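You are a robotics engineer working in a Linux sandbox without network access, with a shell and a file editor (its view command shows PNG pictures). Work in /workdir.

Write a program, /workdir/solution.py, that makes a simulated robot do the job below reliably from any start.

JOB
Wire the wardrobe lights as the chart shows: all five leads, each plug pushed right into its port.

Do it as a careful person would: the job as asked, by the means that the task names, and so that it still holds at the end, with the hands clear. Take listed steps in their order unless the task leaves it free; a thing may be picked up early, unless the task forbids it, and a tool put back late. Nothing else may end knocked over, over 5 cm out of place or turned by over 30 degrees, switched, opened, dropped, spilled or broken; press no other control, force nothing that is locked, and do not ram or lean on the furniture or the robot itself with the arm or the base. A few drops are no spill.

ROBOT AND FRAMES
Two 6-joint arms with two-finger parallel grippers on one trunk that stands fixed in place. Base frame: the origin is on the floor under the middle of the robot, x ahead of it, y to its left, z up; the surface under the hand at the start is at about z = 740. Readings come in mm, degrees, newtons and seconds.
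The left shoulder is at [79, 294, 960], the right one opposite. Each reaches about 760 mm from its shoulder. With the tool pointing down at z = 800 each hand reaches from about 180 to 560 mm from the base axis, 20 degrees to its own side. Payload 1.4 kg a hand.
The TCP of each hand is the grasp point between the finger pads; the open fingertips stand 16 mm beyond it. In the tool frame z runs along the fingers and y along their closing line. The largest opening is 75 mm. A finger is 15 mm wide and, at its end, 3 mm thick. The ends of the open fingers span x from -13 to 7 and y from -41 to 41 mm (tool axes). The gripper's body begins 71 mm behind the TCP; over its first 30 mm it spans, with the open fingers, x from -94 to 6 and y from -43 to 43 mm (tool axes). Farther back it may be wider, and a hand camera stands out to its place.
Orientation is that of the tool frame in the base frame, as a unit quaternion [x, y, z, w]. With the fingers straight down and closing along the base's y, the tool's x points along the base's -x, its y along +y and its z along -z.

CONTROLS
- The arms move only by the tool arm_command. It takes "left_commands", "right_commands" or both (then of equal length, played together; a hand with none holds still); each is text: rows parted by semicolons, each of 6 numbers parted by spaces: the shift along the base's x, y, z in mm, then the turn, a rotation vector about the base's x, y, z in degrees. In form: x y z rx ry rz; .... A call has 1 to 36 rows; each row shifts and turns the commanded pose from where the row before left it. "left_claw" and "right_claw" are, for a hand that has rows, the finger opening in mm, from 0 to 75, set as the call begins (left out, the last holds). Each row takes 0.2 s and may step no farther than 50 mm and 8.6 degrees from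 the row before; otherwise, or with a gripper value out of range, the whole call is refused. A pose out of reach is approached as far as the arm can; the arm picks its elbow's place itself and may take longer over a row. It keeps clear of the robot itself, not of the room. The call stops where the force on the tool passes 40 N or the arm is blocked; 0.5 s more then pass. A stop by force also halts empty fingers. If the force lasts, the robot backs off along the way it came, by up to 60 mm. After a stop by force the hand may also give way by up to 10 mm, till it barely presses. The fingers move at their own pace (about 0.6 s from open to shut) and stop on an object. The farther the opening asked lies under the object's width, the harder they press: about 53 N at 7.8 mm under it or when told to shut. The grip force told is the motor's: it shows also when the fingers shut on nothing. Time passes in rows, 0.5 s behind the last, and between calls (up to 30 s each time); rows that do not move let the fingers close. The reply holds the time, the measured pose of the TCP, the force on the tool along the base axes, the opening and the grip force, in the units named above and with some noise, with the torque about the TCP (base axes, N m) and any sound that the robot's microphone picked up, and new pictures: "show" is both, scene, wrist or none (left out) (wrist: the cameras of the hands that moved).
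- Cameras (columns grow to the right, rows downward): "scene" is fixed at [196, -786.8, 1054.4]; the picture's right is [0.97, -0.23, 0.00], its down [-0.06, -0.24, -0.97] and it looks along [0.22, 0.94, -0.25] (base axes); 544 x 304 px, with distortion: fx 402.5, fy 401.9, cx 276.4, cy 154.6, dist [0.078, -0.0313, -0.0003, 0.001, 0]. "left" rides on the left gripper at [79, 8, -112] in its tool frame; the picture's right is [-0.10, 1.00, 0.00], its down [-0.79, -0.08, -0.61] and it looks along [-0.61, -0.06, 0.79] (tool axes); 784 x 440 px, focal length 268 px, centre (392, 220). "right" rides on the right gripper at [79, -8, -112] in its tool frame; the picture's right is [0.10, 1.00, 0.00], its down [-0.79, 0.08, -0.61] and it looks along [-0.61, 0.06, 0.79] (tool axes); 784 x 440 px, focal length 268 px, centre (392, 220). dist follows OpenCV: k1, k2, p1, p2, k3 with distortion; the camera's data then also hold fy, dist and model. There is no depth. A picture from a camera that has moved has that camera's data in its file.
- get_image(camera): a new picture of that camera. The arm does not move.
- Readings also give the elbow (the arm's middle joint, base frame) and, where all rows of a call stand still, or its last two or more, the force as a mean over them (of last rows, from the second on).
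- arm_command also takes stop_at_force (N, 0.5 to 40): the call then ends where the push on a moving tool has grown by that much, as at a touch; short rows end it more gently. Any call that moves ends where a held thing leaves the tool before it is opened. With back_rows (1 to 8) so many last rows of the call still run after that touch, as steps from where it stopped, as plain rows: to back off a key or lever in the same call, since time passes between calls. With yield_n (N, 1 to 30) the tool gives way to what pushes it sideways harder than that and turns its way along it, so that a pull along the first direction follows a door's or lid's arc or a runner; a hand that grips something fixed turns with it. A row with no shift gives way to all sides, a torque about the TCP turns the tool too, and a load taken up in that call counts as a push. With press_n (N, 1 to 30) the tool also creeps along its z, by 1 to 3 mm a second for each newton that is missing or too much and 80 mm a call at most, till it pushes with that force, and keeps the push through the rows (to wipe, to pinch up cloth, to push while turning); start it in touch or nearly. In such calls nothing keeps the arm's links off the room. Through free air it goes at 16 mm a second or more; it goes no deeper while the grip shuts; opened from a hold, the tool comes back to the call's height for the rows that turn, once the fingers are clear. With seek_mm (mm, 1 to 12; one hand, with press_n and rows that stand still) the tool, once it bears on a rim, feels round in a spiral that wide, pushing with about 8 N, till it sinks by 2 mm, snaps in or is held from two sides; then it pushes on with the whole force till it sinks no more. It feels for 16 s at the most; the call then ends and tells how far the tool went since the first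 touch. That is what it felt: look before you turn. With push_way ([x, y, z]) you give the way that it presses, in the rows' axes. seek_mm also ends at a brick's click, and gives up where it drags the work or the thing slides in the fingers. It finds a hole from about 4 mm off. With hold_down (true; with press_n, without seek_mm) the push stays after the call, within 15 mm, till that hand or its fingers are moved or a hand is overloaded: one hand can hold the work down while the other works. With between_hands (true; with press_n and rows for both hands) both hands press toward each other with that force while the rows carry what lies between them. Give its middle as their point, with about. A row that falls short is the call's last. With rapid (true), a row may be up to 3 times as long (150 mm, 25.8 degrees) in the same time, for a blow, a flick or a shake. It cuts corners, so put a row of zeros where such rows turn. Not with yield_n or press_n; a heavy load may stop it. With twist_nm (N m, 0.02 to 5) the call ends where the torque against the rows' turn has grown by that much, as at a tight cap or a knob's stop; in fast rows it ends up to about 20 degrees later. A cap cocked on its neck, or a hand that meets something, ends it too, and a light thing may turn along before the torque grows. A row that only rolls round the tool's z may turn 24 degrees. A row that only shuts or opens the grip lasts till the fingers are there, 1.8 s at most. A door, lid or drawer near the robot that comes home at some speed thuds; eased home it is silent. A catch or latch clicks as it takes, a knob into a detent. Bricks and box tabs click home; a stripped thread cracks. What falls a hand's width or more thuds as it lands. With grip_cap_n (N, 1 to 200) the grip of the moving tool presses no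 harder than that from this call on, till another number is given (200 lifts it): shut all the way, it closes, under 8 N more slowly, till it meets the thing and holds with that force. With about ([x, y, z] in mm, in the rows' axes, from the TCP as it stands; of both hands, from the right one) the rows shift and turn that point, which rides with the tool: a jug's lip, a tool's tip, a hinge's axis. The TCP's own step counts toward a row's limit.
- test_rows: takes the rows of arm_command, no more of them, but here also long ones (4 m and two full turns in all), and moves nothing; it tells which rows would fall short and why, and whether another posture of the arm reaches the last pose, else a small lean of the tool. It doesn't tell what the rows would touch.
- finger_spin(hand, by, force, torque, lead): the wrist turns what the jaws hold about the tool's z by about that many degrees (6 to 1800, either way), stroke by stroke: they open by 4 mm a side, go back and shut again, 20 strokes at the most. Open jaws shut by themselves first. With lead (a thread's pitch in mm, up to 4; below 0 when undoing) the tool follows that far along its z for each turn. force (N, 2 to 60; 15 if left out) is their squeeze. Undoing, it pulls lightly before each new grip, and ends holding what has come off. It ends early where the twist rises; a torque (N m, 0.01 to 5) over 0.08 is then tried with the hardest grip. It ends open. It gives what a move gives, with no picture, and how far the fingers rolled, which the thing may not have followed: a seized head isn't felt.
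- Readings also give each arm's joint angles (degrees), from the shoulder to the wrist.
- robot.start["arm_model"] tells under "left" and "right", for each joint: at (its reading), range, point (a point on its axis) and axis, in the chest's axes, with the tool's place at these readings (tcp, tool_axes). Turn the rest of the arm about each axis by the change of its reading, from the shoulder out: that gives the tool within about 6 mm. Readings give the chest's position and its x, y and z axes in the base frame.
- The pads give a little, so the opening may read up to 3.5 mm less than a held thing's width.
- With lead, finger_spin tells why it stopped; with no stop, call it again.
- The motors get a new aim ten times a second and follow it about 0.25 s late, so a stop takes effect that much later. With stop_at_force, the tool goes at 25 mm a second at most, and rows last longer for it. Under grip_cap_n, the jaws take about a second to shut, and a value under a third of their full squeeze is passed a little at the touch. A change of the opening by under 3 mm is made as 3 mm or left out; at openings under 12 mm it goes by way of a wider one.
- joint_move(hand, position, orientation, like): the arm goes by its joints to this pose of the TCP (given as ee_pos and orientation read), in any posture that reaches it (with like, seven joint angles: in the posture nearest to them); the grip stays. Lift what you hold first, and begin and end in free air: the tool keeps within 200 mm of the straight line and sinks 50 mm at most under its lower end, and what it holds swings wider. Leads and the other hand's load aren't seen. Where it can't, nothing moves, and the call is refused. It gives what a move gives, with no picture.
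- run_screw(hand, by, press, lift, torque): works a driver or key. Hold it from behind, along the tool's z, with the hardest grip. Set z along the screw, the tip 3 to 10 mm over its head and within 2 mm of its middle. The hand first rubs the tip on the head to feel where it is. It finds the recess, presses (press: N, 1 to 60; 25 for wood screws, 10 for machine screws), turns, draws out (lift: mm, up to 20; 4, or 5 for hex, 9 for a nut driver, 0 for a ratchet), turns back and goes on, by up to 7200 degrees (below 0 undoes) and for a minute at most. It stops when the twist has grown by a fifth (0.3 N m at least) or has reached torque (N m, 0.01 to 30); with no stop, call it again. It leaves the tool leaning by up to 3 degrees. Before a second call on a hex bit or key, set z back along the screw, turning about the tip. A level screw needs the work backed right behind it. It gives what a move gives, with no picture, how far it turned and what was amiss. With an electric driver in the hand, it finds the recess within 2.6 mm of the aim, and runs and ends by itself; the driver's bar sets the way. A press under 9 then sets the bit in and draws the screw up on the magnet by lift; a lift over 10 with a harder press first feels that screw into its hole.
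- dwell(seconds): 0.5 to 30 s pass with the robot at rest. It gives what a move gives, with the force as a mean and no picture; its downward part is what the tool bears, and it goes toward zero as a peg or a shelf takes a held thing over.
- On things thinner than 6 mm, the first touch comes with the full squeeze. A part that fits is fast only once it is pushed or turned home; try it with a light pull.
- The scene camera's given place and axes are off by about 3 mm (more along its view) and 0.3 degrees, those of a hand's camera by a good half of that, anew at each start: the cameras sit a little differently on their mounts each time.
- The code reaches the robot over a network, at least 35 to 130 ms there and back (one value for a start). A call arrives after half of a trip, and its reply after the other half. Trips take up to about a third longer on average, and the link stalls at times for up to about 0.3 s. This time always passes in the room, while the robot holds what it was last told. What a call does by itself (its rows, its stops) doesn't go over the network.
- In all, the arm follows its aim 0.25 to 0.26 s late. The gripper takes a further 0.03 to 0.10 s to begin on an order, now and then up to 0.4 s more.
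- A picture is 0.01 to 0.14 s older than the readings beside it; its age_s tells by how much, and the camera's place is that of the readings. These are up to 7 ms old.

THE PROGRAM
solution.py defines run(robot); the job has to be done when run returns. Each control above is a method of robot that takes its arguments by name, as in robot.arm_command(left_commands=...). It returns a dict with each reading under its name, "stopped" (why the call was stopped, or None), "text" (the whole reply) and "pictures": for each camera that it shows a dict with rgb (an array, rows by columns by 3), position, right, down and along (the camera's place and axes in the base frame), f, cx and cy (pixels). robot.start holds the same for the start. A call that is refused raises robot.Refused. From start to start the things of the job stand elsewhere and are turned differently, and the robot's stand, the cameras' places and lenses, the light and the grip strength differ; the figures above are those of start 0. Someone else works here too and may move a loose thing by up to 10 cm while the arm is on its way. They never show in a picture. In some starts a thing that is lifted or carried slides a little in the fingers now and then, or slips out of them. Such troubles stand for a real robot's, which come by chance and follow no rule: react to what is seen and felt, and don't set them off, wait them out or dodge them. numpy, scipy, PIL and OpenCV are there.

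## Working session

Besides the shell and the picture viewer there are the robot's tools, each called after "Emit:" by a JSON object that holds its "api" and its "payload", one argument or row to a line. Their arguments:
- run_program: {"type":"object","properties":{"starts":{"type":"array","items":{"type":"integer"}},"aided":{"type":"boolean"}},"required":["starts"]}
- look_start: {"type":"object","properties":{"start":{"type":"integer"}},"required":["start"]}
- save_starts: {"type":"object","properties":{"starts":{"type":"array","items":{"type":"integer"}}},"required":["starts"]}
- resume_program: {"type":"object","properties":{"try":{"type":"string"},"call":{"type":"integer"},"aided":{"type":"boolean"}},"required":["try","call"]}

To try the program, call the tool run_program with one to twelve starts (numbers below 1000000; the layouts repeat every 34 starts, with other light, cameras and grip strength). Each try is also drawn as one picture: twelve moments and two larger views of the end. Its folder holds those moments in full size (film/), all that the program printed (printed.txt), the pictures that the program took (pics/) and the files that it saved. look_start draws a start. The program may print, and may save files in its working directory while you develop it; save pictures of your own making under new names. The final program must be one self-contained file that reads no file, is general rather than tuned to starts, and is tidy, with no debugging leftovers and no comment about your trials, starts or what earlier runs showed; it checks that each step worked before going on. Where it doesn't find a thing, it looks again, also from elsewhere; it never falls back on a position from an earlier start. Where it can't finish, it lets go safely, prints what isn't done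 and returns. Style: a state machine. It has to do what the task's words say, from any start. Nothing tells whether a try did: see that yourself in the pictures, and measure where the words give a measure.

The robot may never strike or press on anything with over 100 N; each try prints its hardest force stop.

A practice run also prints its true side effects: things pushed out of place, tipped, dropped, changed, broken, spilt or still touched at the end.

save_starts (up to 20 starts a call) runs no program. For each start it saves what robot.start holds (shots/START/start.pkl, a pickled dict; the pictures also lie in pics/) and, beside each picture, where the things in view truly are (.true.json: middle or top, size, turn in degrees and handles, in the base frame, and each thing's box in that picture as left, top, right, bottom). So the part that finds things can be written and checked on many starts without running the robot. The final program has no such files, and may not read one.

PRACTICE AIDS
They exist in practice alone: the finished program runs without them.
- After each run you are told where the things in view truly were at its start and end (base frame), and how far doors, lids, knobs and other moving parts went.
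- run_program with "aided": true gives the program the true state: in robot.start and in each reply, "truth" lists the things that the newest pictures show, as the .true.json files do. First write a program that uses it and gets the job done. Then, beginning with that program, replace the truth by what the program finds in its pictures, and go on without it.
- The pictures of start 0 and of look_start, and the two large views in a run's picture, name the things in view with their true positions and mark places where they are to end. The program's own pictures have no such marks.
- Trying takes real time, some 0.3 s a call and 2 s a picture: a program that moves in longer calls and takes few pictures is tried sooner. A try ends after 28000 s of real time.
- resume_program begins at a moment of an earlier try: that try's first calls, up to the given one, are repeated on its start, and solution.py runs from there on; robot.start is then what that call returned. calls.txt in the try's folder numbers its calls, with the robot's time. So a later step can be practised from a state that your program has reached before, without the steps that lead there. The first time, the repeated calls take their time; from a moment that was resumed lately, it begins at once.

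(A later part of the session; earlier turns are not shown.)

```bash
cd /workdir && ls && cat mk.sh build.sh && wc -l src/*.py && cat src/40_job.py
```

```text
V.pkl
V1.pkl
ba0.py
ba1.py
ba2.py
build.sh
chart.py
dev.py
err.pkl
inst.pkl
lg.py
lib.py
m1.pkl
mk.sh
mont.py
odd.py
pics
plot.py
pv.py
rep.py
runs
shots
show.py
sm.py
solution.py
src
src_013
src_014
start0
startposes.pkl
summ.py
t1.py
t10.py
t11.py
t12.py
t13.py
t14.py
t15.py
t16.py
t17.py
t18.py
t19.py
t2.py
t20.py
t21.py
t22.py
t23.py
t24.py
t3.py
t4.py
t5.py
t6.py
t7.py
t8.py
t9.py
tr.py
util.py
v
zoom.py
cd /workdir
P="src/10_geom.py src/20_vision.py src/25_plug.py src/27_find.py src/30_chain.py src/32_arm.py src/40_job.py"
echo "def note(*a,**k): pass" > /tmp/n.py
./build.sh lib.py $P /tmp/n.py
echo "$1" > /tmp/o.py
./build.sh solution.py $P /tmp/o.py src/x_log.py
#!/bin/bash
# joins the parts: build.sh out part...
out=$1; shift
python3 - "$out" "$@" <<'P'
import sys
open(sys.argv[1],'w').write('\n\n\n'.join(open(f).read().strip('\n') for f in sys.argv[2:])+'\n')
P
   62 src/10_geom.py
  270 src/20_vision.py
   69 src/25_plug.py
  101 src/27_find.py
   44 src/30_chain.py
  214 src/32_arm.py
  406 src/40_job.py
   76 src/x_base.py
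   81 src/x_exp1.py
   74 src/x_exp2.py
   73 src/x_exp3.py
   30 src/x_exp4.py
   13 src/x_exp5.py
   55 src/x_log.py
 1568 total
# ----------------------------------------------------------------------------------------------
# The job
# ----------------------------------------------------------------------------------------------
CHART = [("red", "DRIVER OUT", "SWITCH IN"), ("black", "SWITCH OUT", "SPLITTER IN")]
CHART += [("white", f"SPLITTER {number}", f"LIGHT {number}") for number in (1, 2, 3)]
COLOUR = {port: colour for colour, *ports in CHART for port in ports}
# In this order the plugs clear the way to the ports for one another.
ORDER = ["SPLITTER 1", "SPLITTER IN", "SWITCH OUT", "DRIVER OUT", "SWITCH IN",
         "LIGHT 1", "SPLITTER 2", "LIGHT 3", "SPLITTER 3", "LIGHT 2"]
HOME_X = FACE_X + BARREL                # of the tip of a plug that is right in
TAKE_AT = np.array([-6.0, 0, 0])        # where the grip takes a plug, in the plug's frame
LOOK_FROM = {"left": 205.0, "right": -110.0}
LOOK_AGAIN = [(0, 0, 305), (60, -30, 340), (-50, 40, 290), (120, -60, 350)]    # aside, ahead, height
HOLD_DOWN = np.array([-7.0, 0, -16])    # N, on the panel by the idle hand
LONGEST_LEAD = 105.0                    # of a command at rest over its hand; more counts as blocked
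FIRM_HOLD = 1.25 * HOLD_DOWN            # for as long as a push lasts
# Where to feel for a port, in turn: to its left and above it.
PROBES = [(0, 0.7), (0, 0.7), (0, 2.2), (0, -1), (1.5, 0.7), (-1.5, 0.7)]
PUSHES = [(22, 0, 0), (24, 0, -4), (26, 0, 3)]          # N; the later ones free a plug that has wedged
ATTEMPTS = 6


def at_port(port, tip_x, sideways=0.0, up=0.0):
    """The frame of a plug that is in line with a port."""
    return frame(origin=(tip_x - TIP[0], PORT_Y[port] + sideways, PORT_Z + up))


def taking(plug, tilt):
    return hand_at(apply(plug, TAKE_AT), tilt, heading_of(plug))


def looking(arm, y, back=0.0, height=305.0):
    """A pose from which the arm's camera sees the panel from its front edge to the ports."""
    for tilt in (6, 12, 0, 18, 25):
        pose = hand_at((0, 0, 0), tilt)
        eye = np.array([back - 150 - height * np.tan(np.radians(tilt - 2)), y, height])
        pose = moved(pose, *(eye - apply(pose, CAMERA)))
        if arm.reaches(pose):
            return pose
    return hand_at(apply(inverse(arm.rig.panel), (300, 180 * arm.side, 940)), 10)


def loose_plugs(plans, colour, seated):
    """Each loose plug of a colour once, as (merit, frame), the best first."""
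    found = []
    for plan in plans:
        taken = plan.under(np.array([at_port(port, HOME_X)[:3, 3] for port in seated]).reshape(-1, 3))
        found += [(merit, plug) for merit, plug in find_plugs(plan, colour)
                  if np.all(np.linalg.norm(taken - plug[:2, 3], axis=1) > 16)]
    single = []
    for merit, plug in sorted(found, key=lambda entry: -entry[0]):
        if all(np.linalg.norm(plug[:2, 3] - other[:2, 3]) > 11 for _, other in single):
            single.append((merit, plug))
    return single


def match_plugs(plans, colour, known, seated):
    """Tells which loose plug of a colour is meant for which open port.

    The two ends of a lead have to be joined by its cord, and a plug lies about where it was known.
    """
    leads = [ports for kind, *ports in CHART if kind == colour and not seated >= set(ports)]
    wanted = [port for ports in leads for port in ports if port not in seated]
    fixed = [port for ports in leads for port in ports if port in seated]
    found = loose_plugs(plans, colour, seated)[:len(wanted) + 2] if wanted else []
    if not found:
        return {}
    plugs = [plug for _, plug in found] + [at_port(port, HOME_X) for port in fixed]
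    cords = np.full((len(plugs) + 1,) * 2, LOST / 2)         # the last stands for a plug not found
    if len(leads) > 1:
        traced = np.min([[follow_cord(plan, plugs, i) for i in range(len(plugs))] for plan in plans], 0)
        cords[:-1, :-1] = (traced + traced.T) / 2
    options = [*range(len(found))] + [-1] * max(2, len(wanted) - len(found))
    choices = np.array(list(itertools.permutations(options, len(wanted))))
    chosen = dict(zip(wanted, choices.T)) | {port: len(found) + i for i, port in enumerate(fixed)}
    cost = np.zeros(len(choices)) + sum(cords[chosen[first], chosen[second]] for first, second in leads)
    for port in wanted:
        each = [12 * (0.75 - merit) + ((plug[1, 3] - PORT_Y[port]) / 200) ** 2 for merit, plug in found]
        if port in known:
            each += np.minimum([np.linalg.norm(plug[:2, 3] - known[port][:2, 3]) / 10 for _, plug in found], 4)
        cost += np.r_[each, 8.5][chosen[port]]
    note("match", colour=colour, found=found, cords=cords, best=choices[cost.argmin()], wanted=wanted, fixed=fixed)
    return {port: plugs[index] for port, index in zip(wanted, choices[cost.argmin()]) if index >= 0}


class Job:
    """A state machine: each state is a method that returns the next one."""

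    def __init__(self, robot):
        self.rig = Rig(robot)
        self.known = {}                 # for each open port, where its plug was last seen
        self.in_sight = {}              # those of them that the last survey showed
        self.seated = set()
        self.begun = set()              # the ports with a plug part of the way in
        self.attempts = dict.fromkeys(ORDER, 0)
        self.blind_looks = 0
        self.plans = []
        self.port = self.arm = self.holder = self.tilt = None
        self.held = None                # the plug's frame in the tool's
        self.braced_at = None           # the holder's pose while it is on the panel
        self.misses = []                # the tip's x each time that it met the face instead of the port
        self.pushes = 0

    def run(self):
        state = self.find_panel
        while state:
            note("state", name=state.__name__, port=self.port)
            state = state()

    # ---- looking ----
    def find_panel(self):
        arms = [arm for arm in self.rig.arms if arm.locate()]
        if arms:
            self.rig.place_panel(arms)
        return self.survey

    def survey(self):
        aside, back, height = LOOK_AGAIN[self.blind_looks % len(LOOK_AGAIN)]
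        second = self.arm or self.rig.left
        first = self.rig.other(second)
        for arm in first, second:
            pose = looking(arm, LOOK_FROM[arm.hand] + arm.side * aside, back, height)
            arm.move(pose, claw=0, look=arm is second)
        first.play([], look=True)
        arms = [arm for arm in self.rig.arms if arm.locate()]
        self.in_sight = {}
        if arms:
            self.rig.place_panel(arms)
            self.plans = [Plan(arm.view) for arm in arms]
            for colour in KIND:
                self.in_sight |= match_plugs(self.plans, colour, self.known, self.seated | self.begun)
            self.in_sight |= {port: self.known[port] for port in self.begun}
            self.known |= self.in_sight
        return self.choose

    def choose(self):
        ports = [port for port in ORDER if port not in self.seated and self.attempts[port] < ATTEMPTS]
        for port in sorted((port for port in ports if port in self.in_sight), key=self.drawback):
            way = self.way_for(port)
            if way:
                self.port, (self.arm, self.tilt) = port, way
                self.holder = self.rig.other(self.arm)
                self.attempts[port] += 1
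                self.blind_looks = 0
                return self.approach
        self.blind_looks += 1
        return self.survey if ports and self.blind_looks < 8 else self.finish

    def drawback(self, port):
        """Rises for a port that has given trouble, or in front of which another plug lies."""
        others = [apply(plug, [TAIL, TIP]) for other, plug in self.in_sight.items() if other != port]
        blocked = any(abs(y - PORT_Y[port]) < 22 and x > 20 for ends in others for x, y, _ in ends)
        return self.attempts[port] // 2 + blocked

    def way_for(self, port):
        """The arm and the tilt with which a port's plug can be taken and put in, if there are any."""
        plug = self.known[port]
        middle = apply(self.rig.panel, (60, (plug[1, 3] + 2 * PORT_Y[port]) / 3, 0))
        for arm in self.rig.arms[::1 if middle[1] > 0 else -1]:
            for tilt in (20, 15, 10, 25, 30, 5):
                poses = [taking(plug, tilt), taking(at_port(port, HOME_X), tilt)]
                if all(arm.reaches(moved(pose, z=up)) for pose in poses for up in (0, 45)):
                    return arm, tilt
        return None

    # ---- taking a plug ----
    def spot_plug(self):
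        """Fits the plug to the working hand's picture. Tells whether it is near where it was known."""
        if not self.arm.locate():
            return False
        guesses = [self.known[self.port] @ frame(origin=(*step, 0)) for step in grid((0, -5, 5), (0, -5, 5))]
        plug, share = fit_plug(self.arm.view, COLOUR[self.port], guesses, ON_PANEL)
        note("spot", plug=plug, share=share, before=self.known[self.port])
        if share > 0.45:
            self.known[self.port] = plug
        return share > 0.45

    def approach(self):
        arm, idle, plug = self.arm, self.holder, self.known[self.port]
        nearest = max(idle.side * plug[1, 3], idle.side * PORT_Y[self.port])
        if idle.side * idle.pose[1, 3] < nearest + 230:
            idle.move(looking(idle, idle.side * min(nearest + 230, 345)))
        arm.move(moved(taking(plug, self.tilt), z=50), claw=24, look=True)
        if self.spot_plug():
            return self.grasp
        self.begun.discard(self.port)
        return self.withdraw

    def grasp(self):
        arm = self.arm
        for _ in range(3):
            steady = arm.settle(moved(taking(self.known[self.port], self.tilt), z=17), look=True)
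            if not self.spot_plug():
                return self.withdraw
            if steady:
                break
        plug = self.known[self.port]
        arm.land(moved(taking(plug, self.tilt), z=-3))
        arm.play([], claw=0, look=True)
        if not (self.holding() and arm.locate()):
            return self.let_go
        # The fingers have turned the plug into their line, and pushed it into their middle.
        across = unit(arm.pose[:3, 1] * (1, 1, 0))
        middle = plug[:3, 3] + across * (across @ (apply(arm.pose, GRIP) - plug[:3, 3]))
        axes = np.c_[np.cross(across, (0, 0, 1)), across, (0, 0, 1)]
        guesses = [frame(axes, middle + aside * across) for aside in (-2, 0, 2)]
        plug, share = fit_plug(arm.view, COLOUR[self.port], guesses, JUST_TAKEN, held=True)
        self.held = inverse(arm.pose) @ plug
        note("grasped", held=self.held, share=share, plug=plug)
        if not (share > 0.28 and self.well_held()):
            return self.let_go
        self.misses, self.pushes, self.rig.sounds = [], 0, ""
        return self.brace if self.port in self.begun else self.carry

    def holding(self):
        return 7.5 < self.arm.opening < 12.0

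    def well_held(self):
        along, _, above = apply(inverse(self.held), GRIP)
        return -13 < along < -1 and above < 3.5

    # ---- bringing it to its port ----
    def placing(self, plug):
        """The tool's pose that brings the held plug to this frame."""
        return plug @ inverse(self.held)

    def tip(self):
        """Where the held plug's tip is: its x, and how far it is left of and above the port."""
        return apply(self.arm.pose @ self.held, TIP) - (0, PORT_Y[self.port], PORT_Z)

    def entered(self):
        """Whether the tip is in the port, rather than before it or on the face around it."""
        depth, *aside = self.tip()
        needed = min([FACE_X + 1.5] + [miss + 2.5 for miss in self.misses])
        return depth > needed + 0.6 * max(0, np.hypot(*aside) - 1)

    def watch_plug(self):
        """Finds the hand in the last picture. Tells whether that worked, and the plug is still held."""
        return self.holding() and self.arm.locate()

    def follow_slip(self):
        """Takes the plug's new place if it has clearly moved in the fingers, and tells whether so."""
        before = self.arm.pose @ self.held
        plug, share = fit_plug(self.arm.view, COLOUR[self.port], [before], IN_FINGERS, held=True)
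        slipped = share > 0.55 and np.linalg.norm(apply(plug, TIP) - apply(before, TIP)) > 3.5
        if slipped:
            self.held = inverse(self.arm.pose) @ plug
            note("followed")
        return slipped

    def carry(self):
        arm = self.arm
        lifted = moved(arm.pose, z=32)
        arm.move(lifted, self.placing(at_port(self.port, 55, up=20)), self.placing(at_port(self.port, 70, up=12)),
                 stride=20, look=True)
        return self.brace if self.watch_plug() else self.set_down

    # ---- holding the panel down, as it would else slide away under the push ----
    def bracing(self, plans, near=None):
        """A pose for the idle hand on a bare part of the panel, as near in line with the port as may be."""
        holder = self.holder
        spots = grid(range(-140, 61, 10), range(-380, 381, 10))
        aside = holder.side * (spots[:, 1] - PORT_Y[self.port])
        cost = aside + 0.1 * np.abs(spots[:, 0]) + 1000 * (aside < 60)
        for plan in plans:
            clutter = cv2.dilate(np.max(list(plan.narrow.values()), 0), disc(31))
            cost += 300 * (plan.at(clutter, spots) > 0.25)
        if near is not None:
            cost += np.linalg.norm(spots - near[:2, 3], axis=1)
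        working = [self.placing(at_port(self.port, x)) for x in (70, HOME_X + 5)]
        shoulder = apply(inverse(self.rig.panel), holder.chain.points[0])
        for x, y in spots[np.argsort(cost)[:500]]:
            heading = np.clip(np.degrees(np.arctan2(y - shoulder[1], x - shoulder[0])), -60, 60)
            for tilt in (15, 0, 30):
                pose = hand_at((x, y, 5), tilt, heading)
                poses = pose, moved(pose, z=50)
                if (all(gap_between(one, other) > 45 for one in poses for other in working)
                        and all(map(holder.reaches, poses))
                        and clear_of_trunk(holder.chain.forward(holder.pushing(pose, FIRM_HOLD))[0])):
                    return pose
        return None

    def brace(self):
        holder = self.holder
        pose = self.bracing(self.plans)
        if pose is not None:
            holder.move(moved(pose, z=50), claw=0, look=True)
            if holder.locate():
                pose = self.bracing([Plan(holder.view)], pose)
        note("brace", pose=pose)
        if pose is not None:
            holder.move(moved(pose, z=50), moved(pose, z=12), stride=20)
            self.braced_at = pose
        if pose is not None and self.hold_down():
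            return self.push if self.port in self.begun else self.enter
        return self.release if self.port in self.begun else self.set_down

    def hold_down(self):
        """Lands and loads the holder unless it bears on the panel already. Tells whether it does."""
        holder = self.holder
        for _ in range(3):
            if holder.lead > 50:
                break
            holder.play([holder.reading_for(moved(self.braced_at, z=-13))], stride=3.5)
            self.braced_at = holder.pose
            full = holder.chain.forward(holder.pushing(self.braced_at, HOLD_DOWN))[0]
            share = min(1, LONGEST_LEAD / np.linalg.norm(full[:3, 3] - holder.reading[:3, 3]))
            holder.drive(*holder.ramp(holder.pushing(self.braced_at, share * HOLD_DOWN), 5))
        return holder.lead > 50

    # ---- putting it in ----
    def enter(self):
        arm, probe = self.arm, PROBES[len(self.misses)]
        for _ in range(3):
            steady = arm.settle(self.placing(at_port(self.port, FACE_X - 6, *probe)), look=True)
            if not self.watch_plug():
                return self.set_down
            if self.misses and self.tip()[0] > self.misses[-1] - 2 and not steady:
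                return self.push        # the tip does not come back, so it is in the port after all
            if not self.follow_slip() and steady:
                break
        if not self.hold_down():
            return self.set_down
        unloaded = arm.error
        at_face = self.placing(at_port(self.port, FACE_X + 2, *probe))
        touch, light = arm.angles_for(at_face), arm.pushing(at_face, (4, 0, 0))
        inside = arm.pushing(self.placing(at_port(self.port, FACE_X + 5)), (11, 0, 0))
        arm.drive(*arm.ramp(touch, 2), *(touch + SHAKE[:16]), *np.linspace(touch, light, 3)[1:],
                  *(light + SHAKE[4:12]), *np.linspace(light, inside, 5)[1:], look=True)
        if not self.watch_plug():
            return self.set_down
        if self.entered():
            return self.push
        self.misses.append(self.tip()[0])
        arm.error = unloaded
        return self.enter if len(self.misses) < len(PROBES) else self.set_down

    def push(self):
        """Both hands bear on harder for a moment."""
        arm, holder = self.arm, self.holder
        if "snap" in self.rig.sounds or self.pushes == len(PUSHES) or not self.hold_down():
            return self.release
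        force = PUSHES[self.pushes] - np.clip(1.2 * self.tip(), -4, 4) * (0, 1, 1)
        self.pushes += 1
        home = self.placing(at_port(self.port, HOME_X))
        hard, easy = arm.pushing(home, force), arm.pushing(home, (3, 0, 0))
        pressed = holder.pushing(self.braced_at, FIRM_HOLD)
        rising = holder.ramp(pressed, 5)
        self.rig.drive_both({arm: [*arm.ramp(hard, 8), hard, *np.linspace(hard, easy, 7)[1:]],
                             holder: [*rising, *[pressed] * 6, *rising[-2::-1], 2 * rising[0] - rising[1]]})
        arm.play([], look=True)
        straight = self.watch_plug() and np.hypot(*self.tip()[1:]) < 4.5
        return self.push if straight else self.release

    def release(self):
        """Lets the plug go, and looks how far it is in."""
        arm, port = self.arm, self.port
        arm.drive(arm.angles)
        arm.play([], claw=30)
        arm.move(moved(arm.pose, -4, 0, 35), stride=12, look=True)
        arm.locate()
        plug, share = fit_plug(arm.view, COLOUR[port], [at_port(port, HOME_X), at_port(port, HOME_X - 5)], IN_PORT)
        depth = apply(plug, TIP)[0]
        note("released", tip=apply(plug, TIP) - (0, PORT_Y[self.port], PORT_Z), share=share, sounds=self.rig.sounds)
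        self.begun.discard(port)
        if "snap" in self.rig.sounds:
            home = share > 0.2 and (depth > HOME_X - 3 or share < 0.6)
        else:
            home = share > 0.4 and depth > HOME_X - 1.2
        if home:
            self.seated.add(port)
        elif share > 0.4 and depth > FACE_X + 1:
            self.begun.add(port)
        self.known[port] = at_port(port, depth)
        return self.withdraw

    def set_down(self):
        """Lays the plug down in front of its port, to take it anew."""
        if self.holding():
            self.known[self.port] = lying(20, PORT_Y[self.port], 0)
            self.arm.move(self.placing(at_port(self.port, 50)), stride=12)
            self.arm.land(self.placing(self.known[self.port]))
        return self.let_go

    def let_go(self):
        self.arm.play([], claw=24)
        return self.withdraw

    def withdraw(self):
        arm, holder = self.arm, self.holder
        height = apply(arm.pose, GRIP)[2]
        if height < 40:
            arm.move(moved(arm.pose, -5, 0, 60 - height), stride=20)
        if self.braced_at is not None:
            holder.move(holder.pose, moved(holder.pose, x=10, z=70), stride=30)
        self.held = self.braced_at = None
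        return self.survey

    def finish(self):
        missing = [port for port in ORDER if port not in self.seated]
        print("Not done: no plug is right in " + ", ".join(missing) if missing else "All five leads are plugged in.")
        return None


def run(robot):
    Job(robot).run()
```

```bash
cd /workdir && cat src/10_geom.py src/30_chain.py src/32_arm.py src/x_log.py
```

```text
import itertools

import cv2
import numpy as np
from scipy.spatial.transform import Rotation

# ----------------------------------------------------------------------------------------------
# The kit, in mm. Panel frame: x towards the port faces, y to the left, z up from the panel's top.
# ----------------------------------------------------------------------------------------------
FACE_X, PORT_Z, PORT_RADIUS = 90.0, 17.0, 2.8
PORT_Y = {"DRIVER OUT": 320.5, "SWITCH IN": 220.3, "SWITCH OUT": 180.2, "SPLITTER IN": 80.0,
          "SPLITTER 1": 40.0, "SPLITTER 2": 0.0, "SPLITTER 3": -40.0,
          "LIGHT 1": -140.0, "LIGHT 2": -235.0, "LIGHT 3": -330.0}
LIGHT_Y = [y for name, y in PORT_Y.items() if name.startswith("LIGHT")]
LENS_X, LENS_Z, LENS_RADIUS = 127.0, 22.5, 25.0
DARK, BLUE, BRIGHT, RED = range(4)      # how a thing stands out from what is around it
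HOUSINGS = [((FACE_X, 290.5, 0), (149.7, 380.4, 30.5), DARK),
            ((FACE_X, 157.7, 0), (129.6, 242.7, 30.7), BLUE),
            ((FACE_X, -62.3, 0), (134.7, 102.5, 30.7), BLUE)]
HOUSINGS += [((FACE_X, y - 12, 0), (108.0, y + 12, 29.3), DARK) for y in LIGHT_Y]
BEVEL = 1.5
PANEL_HALF = np.array([160.0, 400.0])
PANEL_TOP, PANEL_THICKNESS = 755.0, 15.0  # the top is in the base frame


def frame(rotation=np.eye(3), origin=(0, 0, 0)):
    result = np.eye(4)
    result[:3, :3], result[:3, 3] = rotation, origin
    return result


def turn(axis, degrees):
    return Rotation.from_euler(axis, degrees, degrees=True).as_matrix()


def nudge(step):
    """The frame for a shift (mm) and a rotation vector (rad)."""
    return frame(Rotation.from_rotvec(step[3:]).as_matrix(), step[:3])


def inverse(pose):
    return frame(pose[:3, :3].T, -pose[:3, :3].T @ pose[:3, 3])


def apply(pose, points):
    return np.asarray(points, float) @ pose[:3, :3].T + pose[:3, 3]


def unit(vectors):
    return vectors / (np.linalg.norm(vectors, axis=-1, keepdims=True) + 1e-12)


def difference(goal, pose):
    """Shift (mm) and rotation vector (degrees) that take pose to goal, in their common axes."""
    spin = Rotation.from_matrix(goal[:3, :3] @ pose[:3, :3].T).as_rotvec(degrees=True)
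    return np.r_[goal[:3, 3] - pose[:3, 3], spin]


def shifted(pose, step):
    """The pose after a step as difference() gives it."""
    spin = Rotation.from_rotvec(step[3:], degrees=True).as_matrix()
    return frame(spin @ pose[:3, :3], pose[:3, 3] + step[:3])
# ----------------------------------------------------------------------------------------------
# The arms
# ----------------------------------------------------------------------------------------------
def tool_reading(reply, hand):
    return frame(Rotation.from_quat(reply[hand + "_orientation"]).as_matrix(), reply[hand + "_ee_pos"])


class Chain:
    """Kinematics of one arm in the base frame; angles in degrees."""

    def __init__(self, start, hand):
        model = start["arm_model"][hand]
        self.moving = [i for i, (low, high) in enumerate(model["range"]) if high > low]
        self.home = np.array(model["at"])[self.moving]
        self.limits = np.array(model["range"])[self.moving]
        chest = frame(np.array(start["chest axes"]).T, start["chest position"])
        self.points = apply(chest, model["point"])[self.moving]
        self.axes = unit(np.array(model["axis"])[self.moving] @ chest[:3, :3].T)
        axes = Rotation.from_matrix(np.array(model["tool_axes"]).T).as_matrix()
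        self.tool = chest @ frame(axes, model["tcp"])
        self.middle = np.array([0.0, 35, 100, 30, 90, 0])

    def forward(self, angles):
        """The tool's pose, and how it shifts (mm) and turns (degrees) per degree of each joint."""
        carried, points, axes = np.eye(4), [], []
        for point, axis, change in zip(self.points, self.axes, angles - self.home):
            points.append(apply(carried, point))
            axes.append(carried[:3, :3] @ axis)
            spin = Rotation.from_rotvec(axis * change, degrees=True).as_matrix()
            carried = carried @ frame(spin, point - spin @ point)
        pose = carried @ self.tool
        return pose, np.r_[np.radians(np.cross(axes, pose[:3, 3] - points)).T, np.array(axes).T]

    def solve(self, goal, angles, nearest=False):
        """Joint angles near the given ones that reach goal; else the nearest to it, or None."""
        scale = np.array([1, 1, 1, 4, 4, 4])
        for _ in range(25):
            pose, jacobian = self.forward(angles)
            error, jacobian = scale * difference(goal, pose), scale[:, None] * jacobian
            if np.linalg.norm(error) < 0.02:
                return angles
            step = np.linalg.solve(jacobian.T @ jacobian + 0.02 * np.eye(6), jacobian.T @ error)
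            angles = np.clip(angles + step * min(1, 15 / (np.abs(step).max() + 1e-9)), *self.limits.T)
        return angles if nearest else None
STIFFNESS = np.array([1.35, 1.4, 1.35, 0.22, 0.22, 0.22])   # of the joints, N m per degree
STICKING = np.array([0.35, 0.9, 0.6, 0.5, 0.55, 0.42])      # degrees that friction holds them back
# A dying shake of all joints, which leaves them where they are told to be.
SHAKE = np.outer(1.8 * 0.933 ** np.arange(20) * np.cos(np.arange(20) * np.pi / 2), STICKING)
REST = np.zeros(6)                      # a row that stands still
GRIP = np.array([2.0, 0, 11.0])         # where the fingers take a plug, in the tool frame
CAMERA = np.array([79.0, 0, -112.0])
# Balls around the hand and wrist in the tool frame: x, y, z, radius.
HAND_BALLS = np.array([(0, 0, -5, 22), (-12, 0, -45, 38), (-45, 0, -90, 68), (25, 0, -115, 35),
                       (79, 0, -115, 38), (-44, 0, -150, 50), (-65, 0, -185, 50), (-44, 0, -240, 50)])


def hand_at(point, tilt=0.0, heading=0.0):
    """The tool with its grip at point and its fingers down, but tilted forward along heading."""
    axes = turn("z", heading) @ turn("y", 180 - tilt)
    return frame(axes, np.asarray(point, float) - axes @ GRIP)


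def moved(pose, x=0.0, y=0.0, z=0.0):
    return frame(origin=(x, y, z)) @ pose


def heading_of(pose):
    return np.degrees(np.arctan2(pose[1, 0], pose[0, 0]))


def gap_between(first, second):
    """The room between two hands at these tool poses."""
    one, other = (apply(pose, HAND_BALLS[:, :3]) for pose in (first, second))
    distances = np.linalg.norm(one[:, None] - other, axis=2)
    return np.min(distances - HAND_BALLS[:, 3, None] - HAND_BALLS[:, 3])


def clear_of_trunk(reading):
    x, _, z = apply(reading, CAMERA)
    return (x > 198 or z > 885) and reading[0, 3] > 205


class Arm:
    """One arm. Its poses are those of the tool in the panel frame, unless they are readings."""

    def __init__(self, rig, hand):
        self.rig, self.hand = rig, hand
        self.side = 1 if hand == "left" else -1
        self.chain = Chain(rig.reply, hand)
        self.aim = self.reading         # where the commands so far would bring it without friction
        self.error = np.zeros(6)        # from the reading to the true pose, as last seen
        self.seen_at = None
        self.keep_picture()

    @property
    def reading(self):
        return tool_reading(self.rig.reply, self.hand)

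    @property
    def angles(self):
        return np.array(self.rig.reply[self.hand + "_joint angles"])[self.chain.moving]

    @property
    def opening(self):
        return self.rig.reply[self.hand + "_grip_width"]

    @property
    def lead(self):
        """How far the command is ahead of the hand: the farther, the harder it presses."""
        return np.linalg.norm(self.aim[:3, 3] - self.reading[:3, 3])

    @property
    def pose(self):
        return inverse(self.rig.panel) @ shifted(self.reading, self.error)

    def reading_for(self, pose):
        return shifted(self.rig.panel @ pose, -self.error)

    def angles_for(self, pose):
        return self.chain.solve(self.reading_for(pose), self.angles, nearest=True)

    def reaches(self, pose):
        """Whether the arm takes a pose with some room to spare."""
        reading = self.reading_for(pose)
        angles = self.chain.solve(reading, self.chain.middle) if clear_of_trunk(reading) else None
        if angles is None or not 30 < angles[2] < 155:
            return False
        return np.abs(angles[:, None] - self.chain.limits).min() > 8

    def pushing(self, pose, force):
        """The joints' command with which the grip, at pose, pushes with force (panel axes)."""
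        angles = self.angles_for(pose)
        reading, jacobian = self.chain.forward(angles)
        force = self.rig.panel[:3, :3] @ force
        moment = np.cross(reading[:3, :3] @ GRIP, force)
        return angles + (np.degrees(jacobian[:3].T @ force) + jacobian[3:].T @ moment) / 1000 / STIFFNESS

    def rows_through(self, readings, stride=45.0):
        """The rows that lead the command through these readings."""
        rows = []
        for reading in readings:
            step = difference(reading, self.aim)
            count = int(max(np.linalg.norm(step[:3]) / stride, np.linalg.norm(step[3:]) / 8)) + 1
            rows += [step / count] * count
            self.aim = reading
        return rows

    def play(self, readings, stride=45.0, claw=None, look=False):
        """Moves through these readings and rests. Tells whether nothing cut the move short."""
        rows = self.rows_through(readings, stride) + [REST] * (2 if readings else 4)
        done = all(self.rig.command({self: rows[i:i + 36]}, claw, look and i + 36 >= len(rows))
                   for i in range(0, len(rows), 36))
        if not done:
            self.aim = self.reading
            self.rig.command({self: [REST] * 2}, claw, look)
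        if look:
            self.keep_picture()
        return done

    def move(self, *poses, **options):
        """Moves through poses, the last of them in free air."""
        done = self.play([self.reading_for(pose) for pose in poses], **options)
        if np.linalg.norm(difference(self.aim, self.reading) * (1, 1, 1, 3, 3, 3)) > 15:
            self.aim = self.reading
        return done

    def drive(self, *postures, **options):
        return self.play([self.chain.forward(angles)[0] for angles in postures], **options)

    def ramp(self, angles, rows):
        """Postures that lead from the present command to these angles."""
        return np.linspace(self.chain.solve(self.aim, self.angles, nearest=True), angles, rows + 1)[1:]

    def settle(self, pose, **options):
        """Moves a short way to a pose in free air, shakes the friction off and learns the sag."""
        angles = self.angles_for(pose)
        way = np.linalg.norm(self.reading_for(pose)[:3, 3] - self.aim[:3, 3])
        done = self.drive(*self.ramp(angles, 1 + int(way / 8)), *(angles + SHAKE), **options)
        lag = difference(self.reading, self.aim)
        self.aim = shifted(self.aim, lag * (1 - 4 / (4 + lag[:3] @ lag[:3])))
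        return done and np.linalg.norm(lag[:3]) < 3

    def land(self, pose):
        """As settle, but gently, for a pose in which the fingers may touch the panel."""
        angles = self.angles_for(pose)
        self.drive(*self.ramp(angles + SHAKE[4], 8), *(angles + SHAKE[5:]))

    def keep_picture(self):
        self.view = View(self.rig.reply["pictures"][self.hand], self.reading, self.opening)

    def locate(self):
        """Finds the hand's true pose from its last picture. Tells whether the panel was found."""
        view = self.view
        guess, share = self.pose @ view.mount, 0.0
        if self.seen_at is not None:
            near = np.linalg.norm(self.reading[:3, 3] - self.seen_at) < 70
            view.pose, share = locate_camera(view, guess, 3.0 if near else 6.0)
            if share < GOOD_FIT:
                view.pose, share = locate_camera(view, guess, 10.0)
        if share < GOOD_FIT:
            view.pose, share = search_panel(view)
        note("share", share=share)
        if share < GOOD_FIT:
            view.pose = guess
            return False
        self.trust_view()
        return True

    def trust_view(self):
        reading = self.view.read @ inverse(self.view.mount)
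        self.error = difference(self.rig.panel @ self.view.pose @ inverse(self.view.mount), reading)
        self.seen_at = reading[:3, 3]


class Rig:
    """The robot, its last reply, and the panel's frame in the base frame."""

    def __init__(self, robot):
        self.robot, self.reply = robot, robot.start
        self.panel = frame(origin=(400, 0, PANEL_TOP))
        self.sounds = ""
        self.left, self.right = self.arms = Arm(self, "left"), Arm(self, "right")

    def command(self, rows, claw=None, look=False):
        """One call of arm_command, with the rows for each arm. Tells whether all of them ran."""
        options = {"show": "wrist" if look else "none"}
        for arm, own in rows.items():
            options[arm.hand + "_commands"] = ";".join(" ".join(f"{v:.3f}" for v in row) for row in own)
            if claw is not None:
                options[arm.hand + "_claw"] = claw
        self.reply = self.robot.arm_command(**options)
        self.sounds += str(self.reply.get("heard", ""))
        if self.reply["stopped"]:
            for arm in self.arms:
                arm.aim = arm.reading
        return not self.reply["stopped"] and "out of reach" not in self.reply["text"]

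    def drive_both(self, postures):
        """Drives both arms through their postures at once."""
        rows = {arm: arm.rows_through([arm.chain.forward(angles)[0] for angles in own])
                for arm, own in postures.items()}
        count = max(map(len, rows.values()))
        self.command({arm: own + [REST] * (count - len(own)) for arm, own in rows.items()})

    def other(self, arm):
        return self.right if arm is self.left else self.left

    def place_panel(self, arms):
        """Lays the panel where the located pictures of these arms show it."""
        marks = WRIST + 60 * np.r_[np.eye(3)[:2], -np.eye(3)[:2]]
        pairs = [[apply(camera @ inverse(arm.view.mount), marks)[:, :2] @ (1, 1j)
                  for camera in (arm.view.pose, arm.view.read)] for arm in arms]
        on_panel, in_base = np.concatenate(pairs, 1)
        yaw = np.angle(np.vdot(on_panel - on_panel.mean(), in_base - in_base.mean()))
        origin = in_base.mean() - np.exp(1j * yaw) * on_panel.mean()
        self.panel = frame(turn("z", np.degrees(yaw)), (origin.real, origin.imag, PANEL_TOP))
        for arm in arms:
            arm.trust_view()
import pickle,time,traceback
LOG=[];CALLS=[0];JOB=[None]
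def note(kind,**kw):
    LOG.append((kind,CALLS[0],kw))
class Logged:
    def __init__(s,robot): s.robot=robot;s.start=robot.start;s.Refused=robot.Refused;note('call',name='start',args={},reply=strip(robot.start))
    def __getattr__(s,name):
        f=getattr(s.robot,name)
        def call(**kw):
            r=f(**kw);CALLS[0]+=1
            note('call',name=name,args=kw,reply=strip(r),real=time.time());return r
        return call
def strip(r):
    r=dict(r);r['pictures']={k:{a:b for a,b in p.items() if a!='rgb'} for k,p in r.get('pictures',{}).items()};return r
_locate=Arm.locate
def locate(s):
    before=s.pose;t=time.process_time();ok=_locate(s)
    note('locate',hand=s.hand,ok=ok,share=LOG[-1][2]['share'],before=before,pose=s.pose,camera=s.view.pose,panel=s.rig.panel,cpu=time.process_time()-t);return ok
Arm.locate=locate
_play=Arm.play
def play(s,*a,**k):
    ok=_play(s,*a,**k);note('play',hand=s.hand,ok=ok,aim=s.aim,reading=s.reading,pose=s.pose);return ok
Arm.play=play
_watch=Job.watch_plug
def watch(s):
    ok=_watch(s)
    if ok:
        before=s.arm.pose@s.held;plug,share=fit_plug(s.arm.view,COLOUR[s.port],[before],IN_FINGERS,True)
        note('watch',held=s.held,fitted=inverse(s.arm.pose)@plug,share=share,tip=s.tip(),tip2=apply(plug,TIP)-(0,PORT_Y[s.port],PORT_Z),plug=before)
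    return ok
Job.watch_plug=watch
_carry=Job.carry;RNG=[None];DROPS=[0]
def carry(s):
    # a test of the recovery: lets the plug fall on the way
    arm=s.arm
    if RNG[0] is None: RNG[0]=np.random.default_rng(int(abs(arm.pose[0,3])*1e6))
    if RNG[0].random()<globals().get('DROP',0) and s.attempts[s.port]<3:
        lifted=moved(arm.pose,z=32);end=s.placing(at_port(s.port,70,up=12));u=RNG[0].random()
        arm.move(lifted,shifted(lifted,u*difference(end,lifted)),stride=20);arm.play([],claw=16);note('dropped',u=u)
        arm.move(end,claw=0,stride=20,look=True)
        return s.brace if s.watch_plug() else s.set_down
    return _carry(s)
Job.carry=carry
class Enough(Exception): pass
LIMIT=globals().get('LIMIT',99)
_choose=Job.choose
def choose(s):
    if len(s.seated)>=LIMIT or CALLS[0]>globals().get('MAXCALLS',600): raise Enough
    return _choose(s)
Job.choose=choose
def run(robot):
    try: Job(Logged(robot)).run()
    except Enough: pass
    except Exception: print(traceback.format_exc()[-700:])
    finally: pickle.dump(LOG,open('log.pkl','wb'))
```

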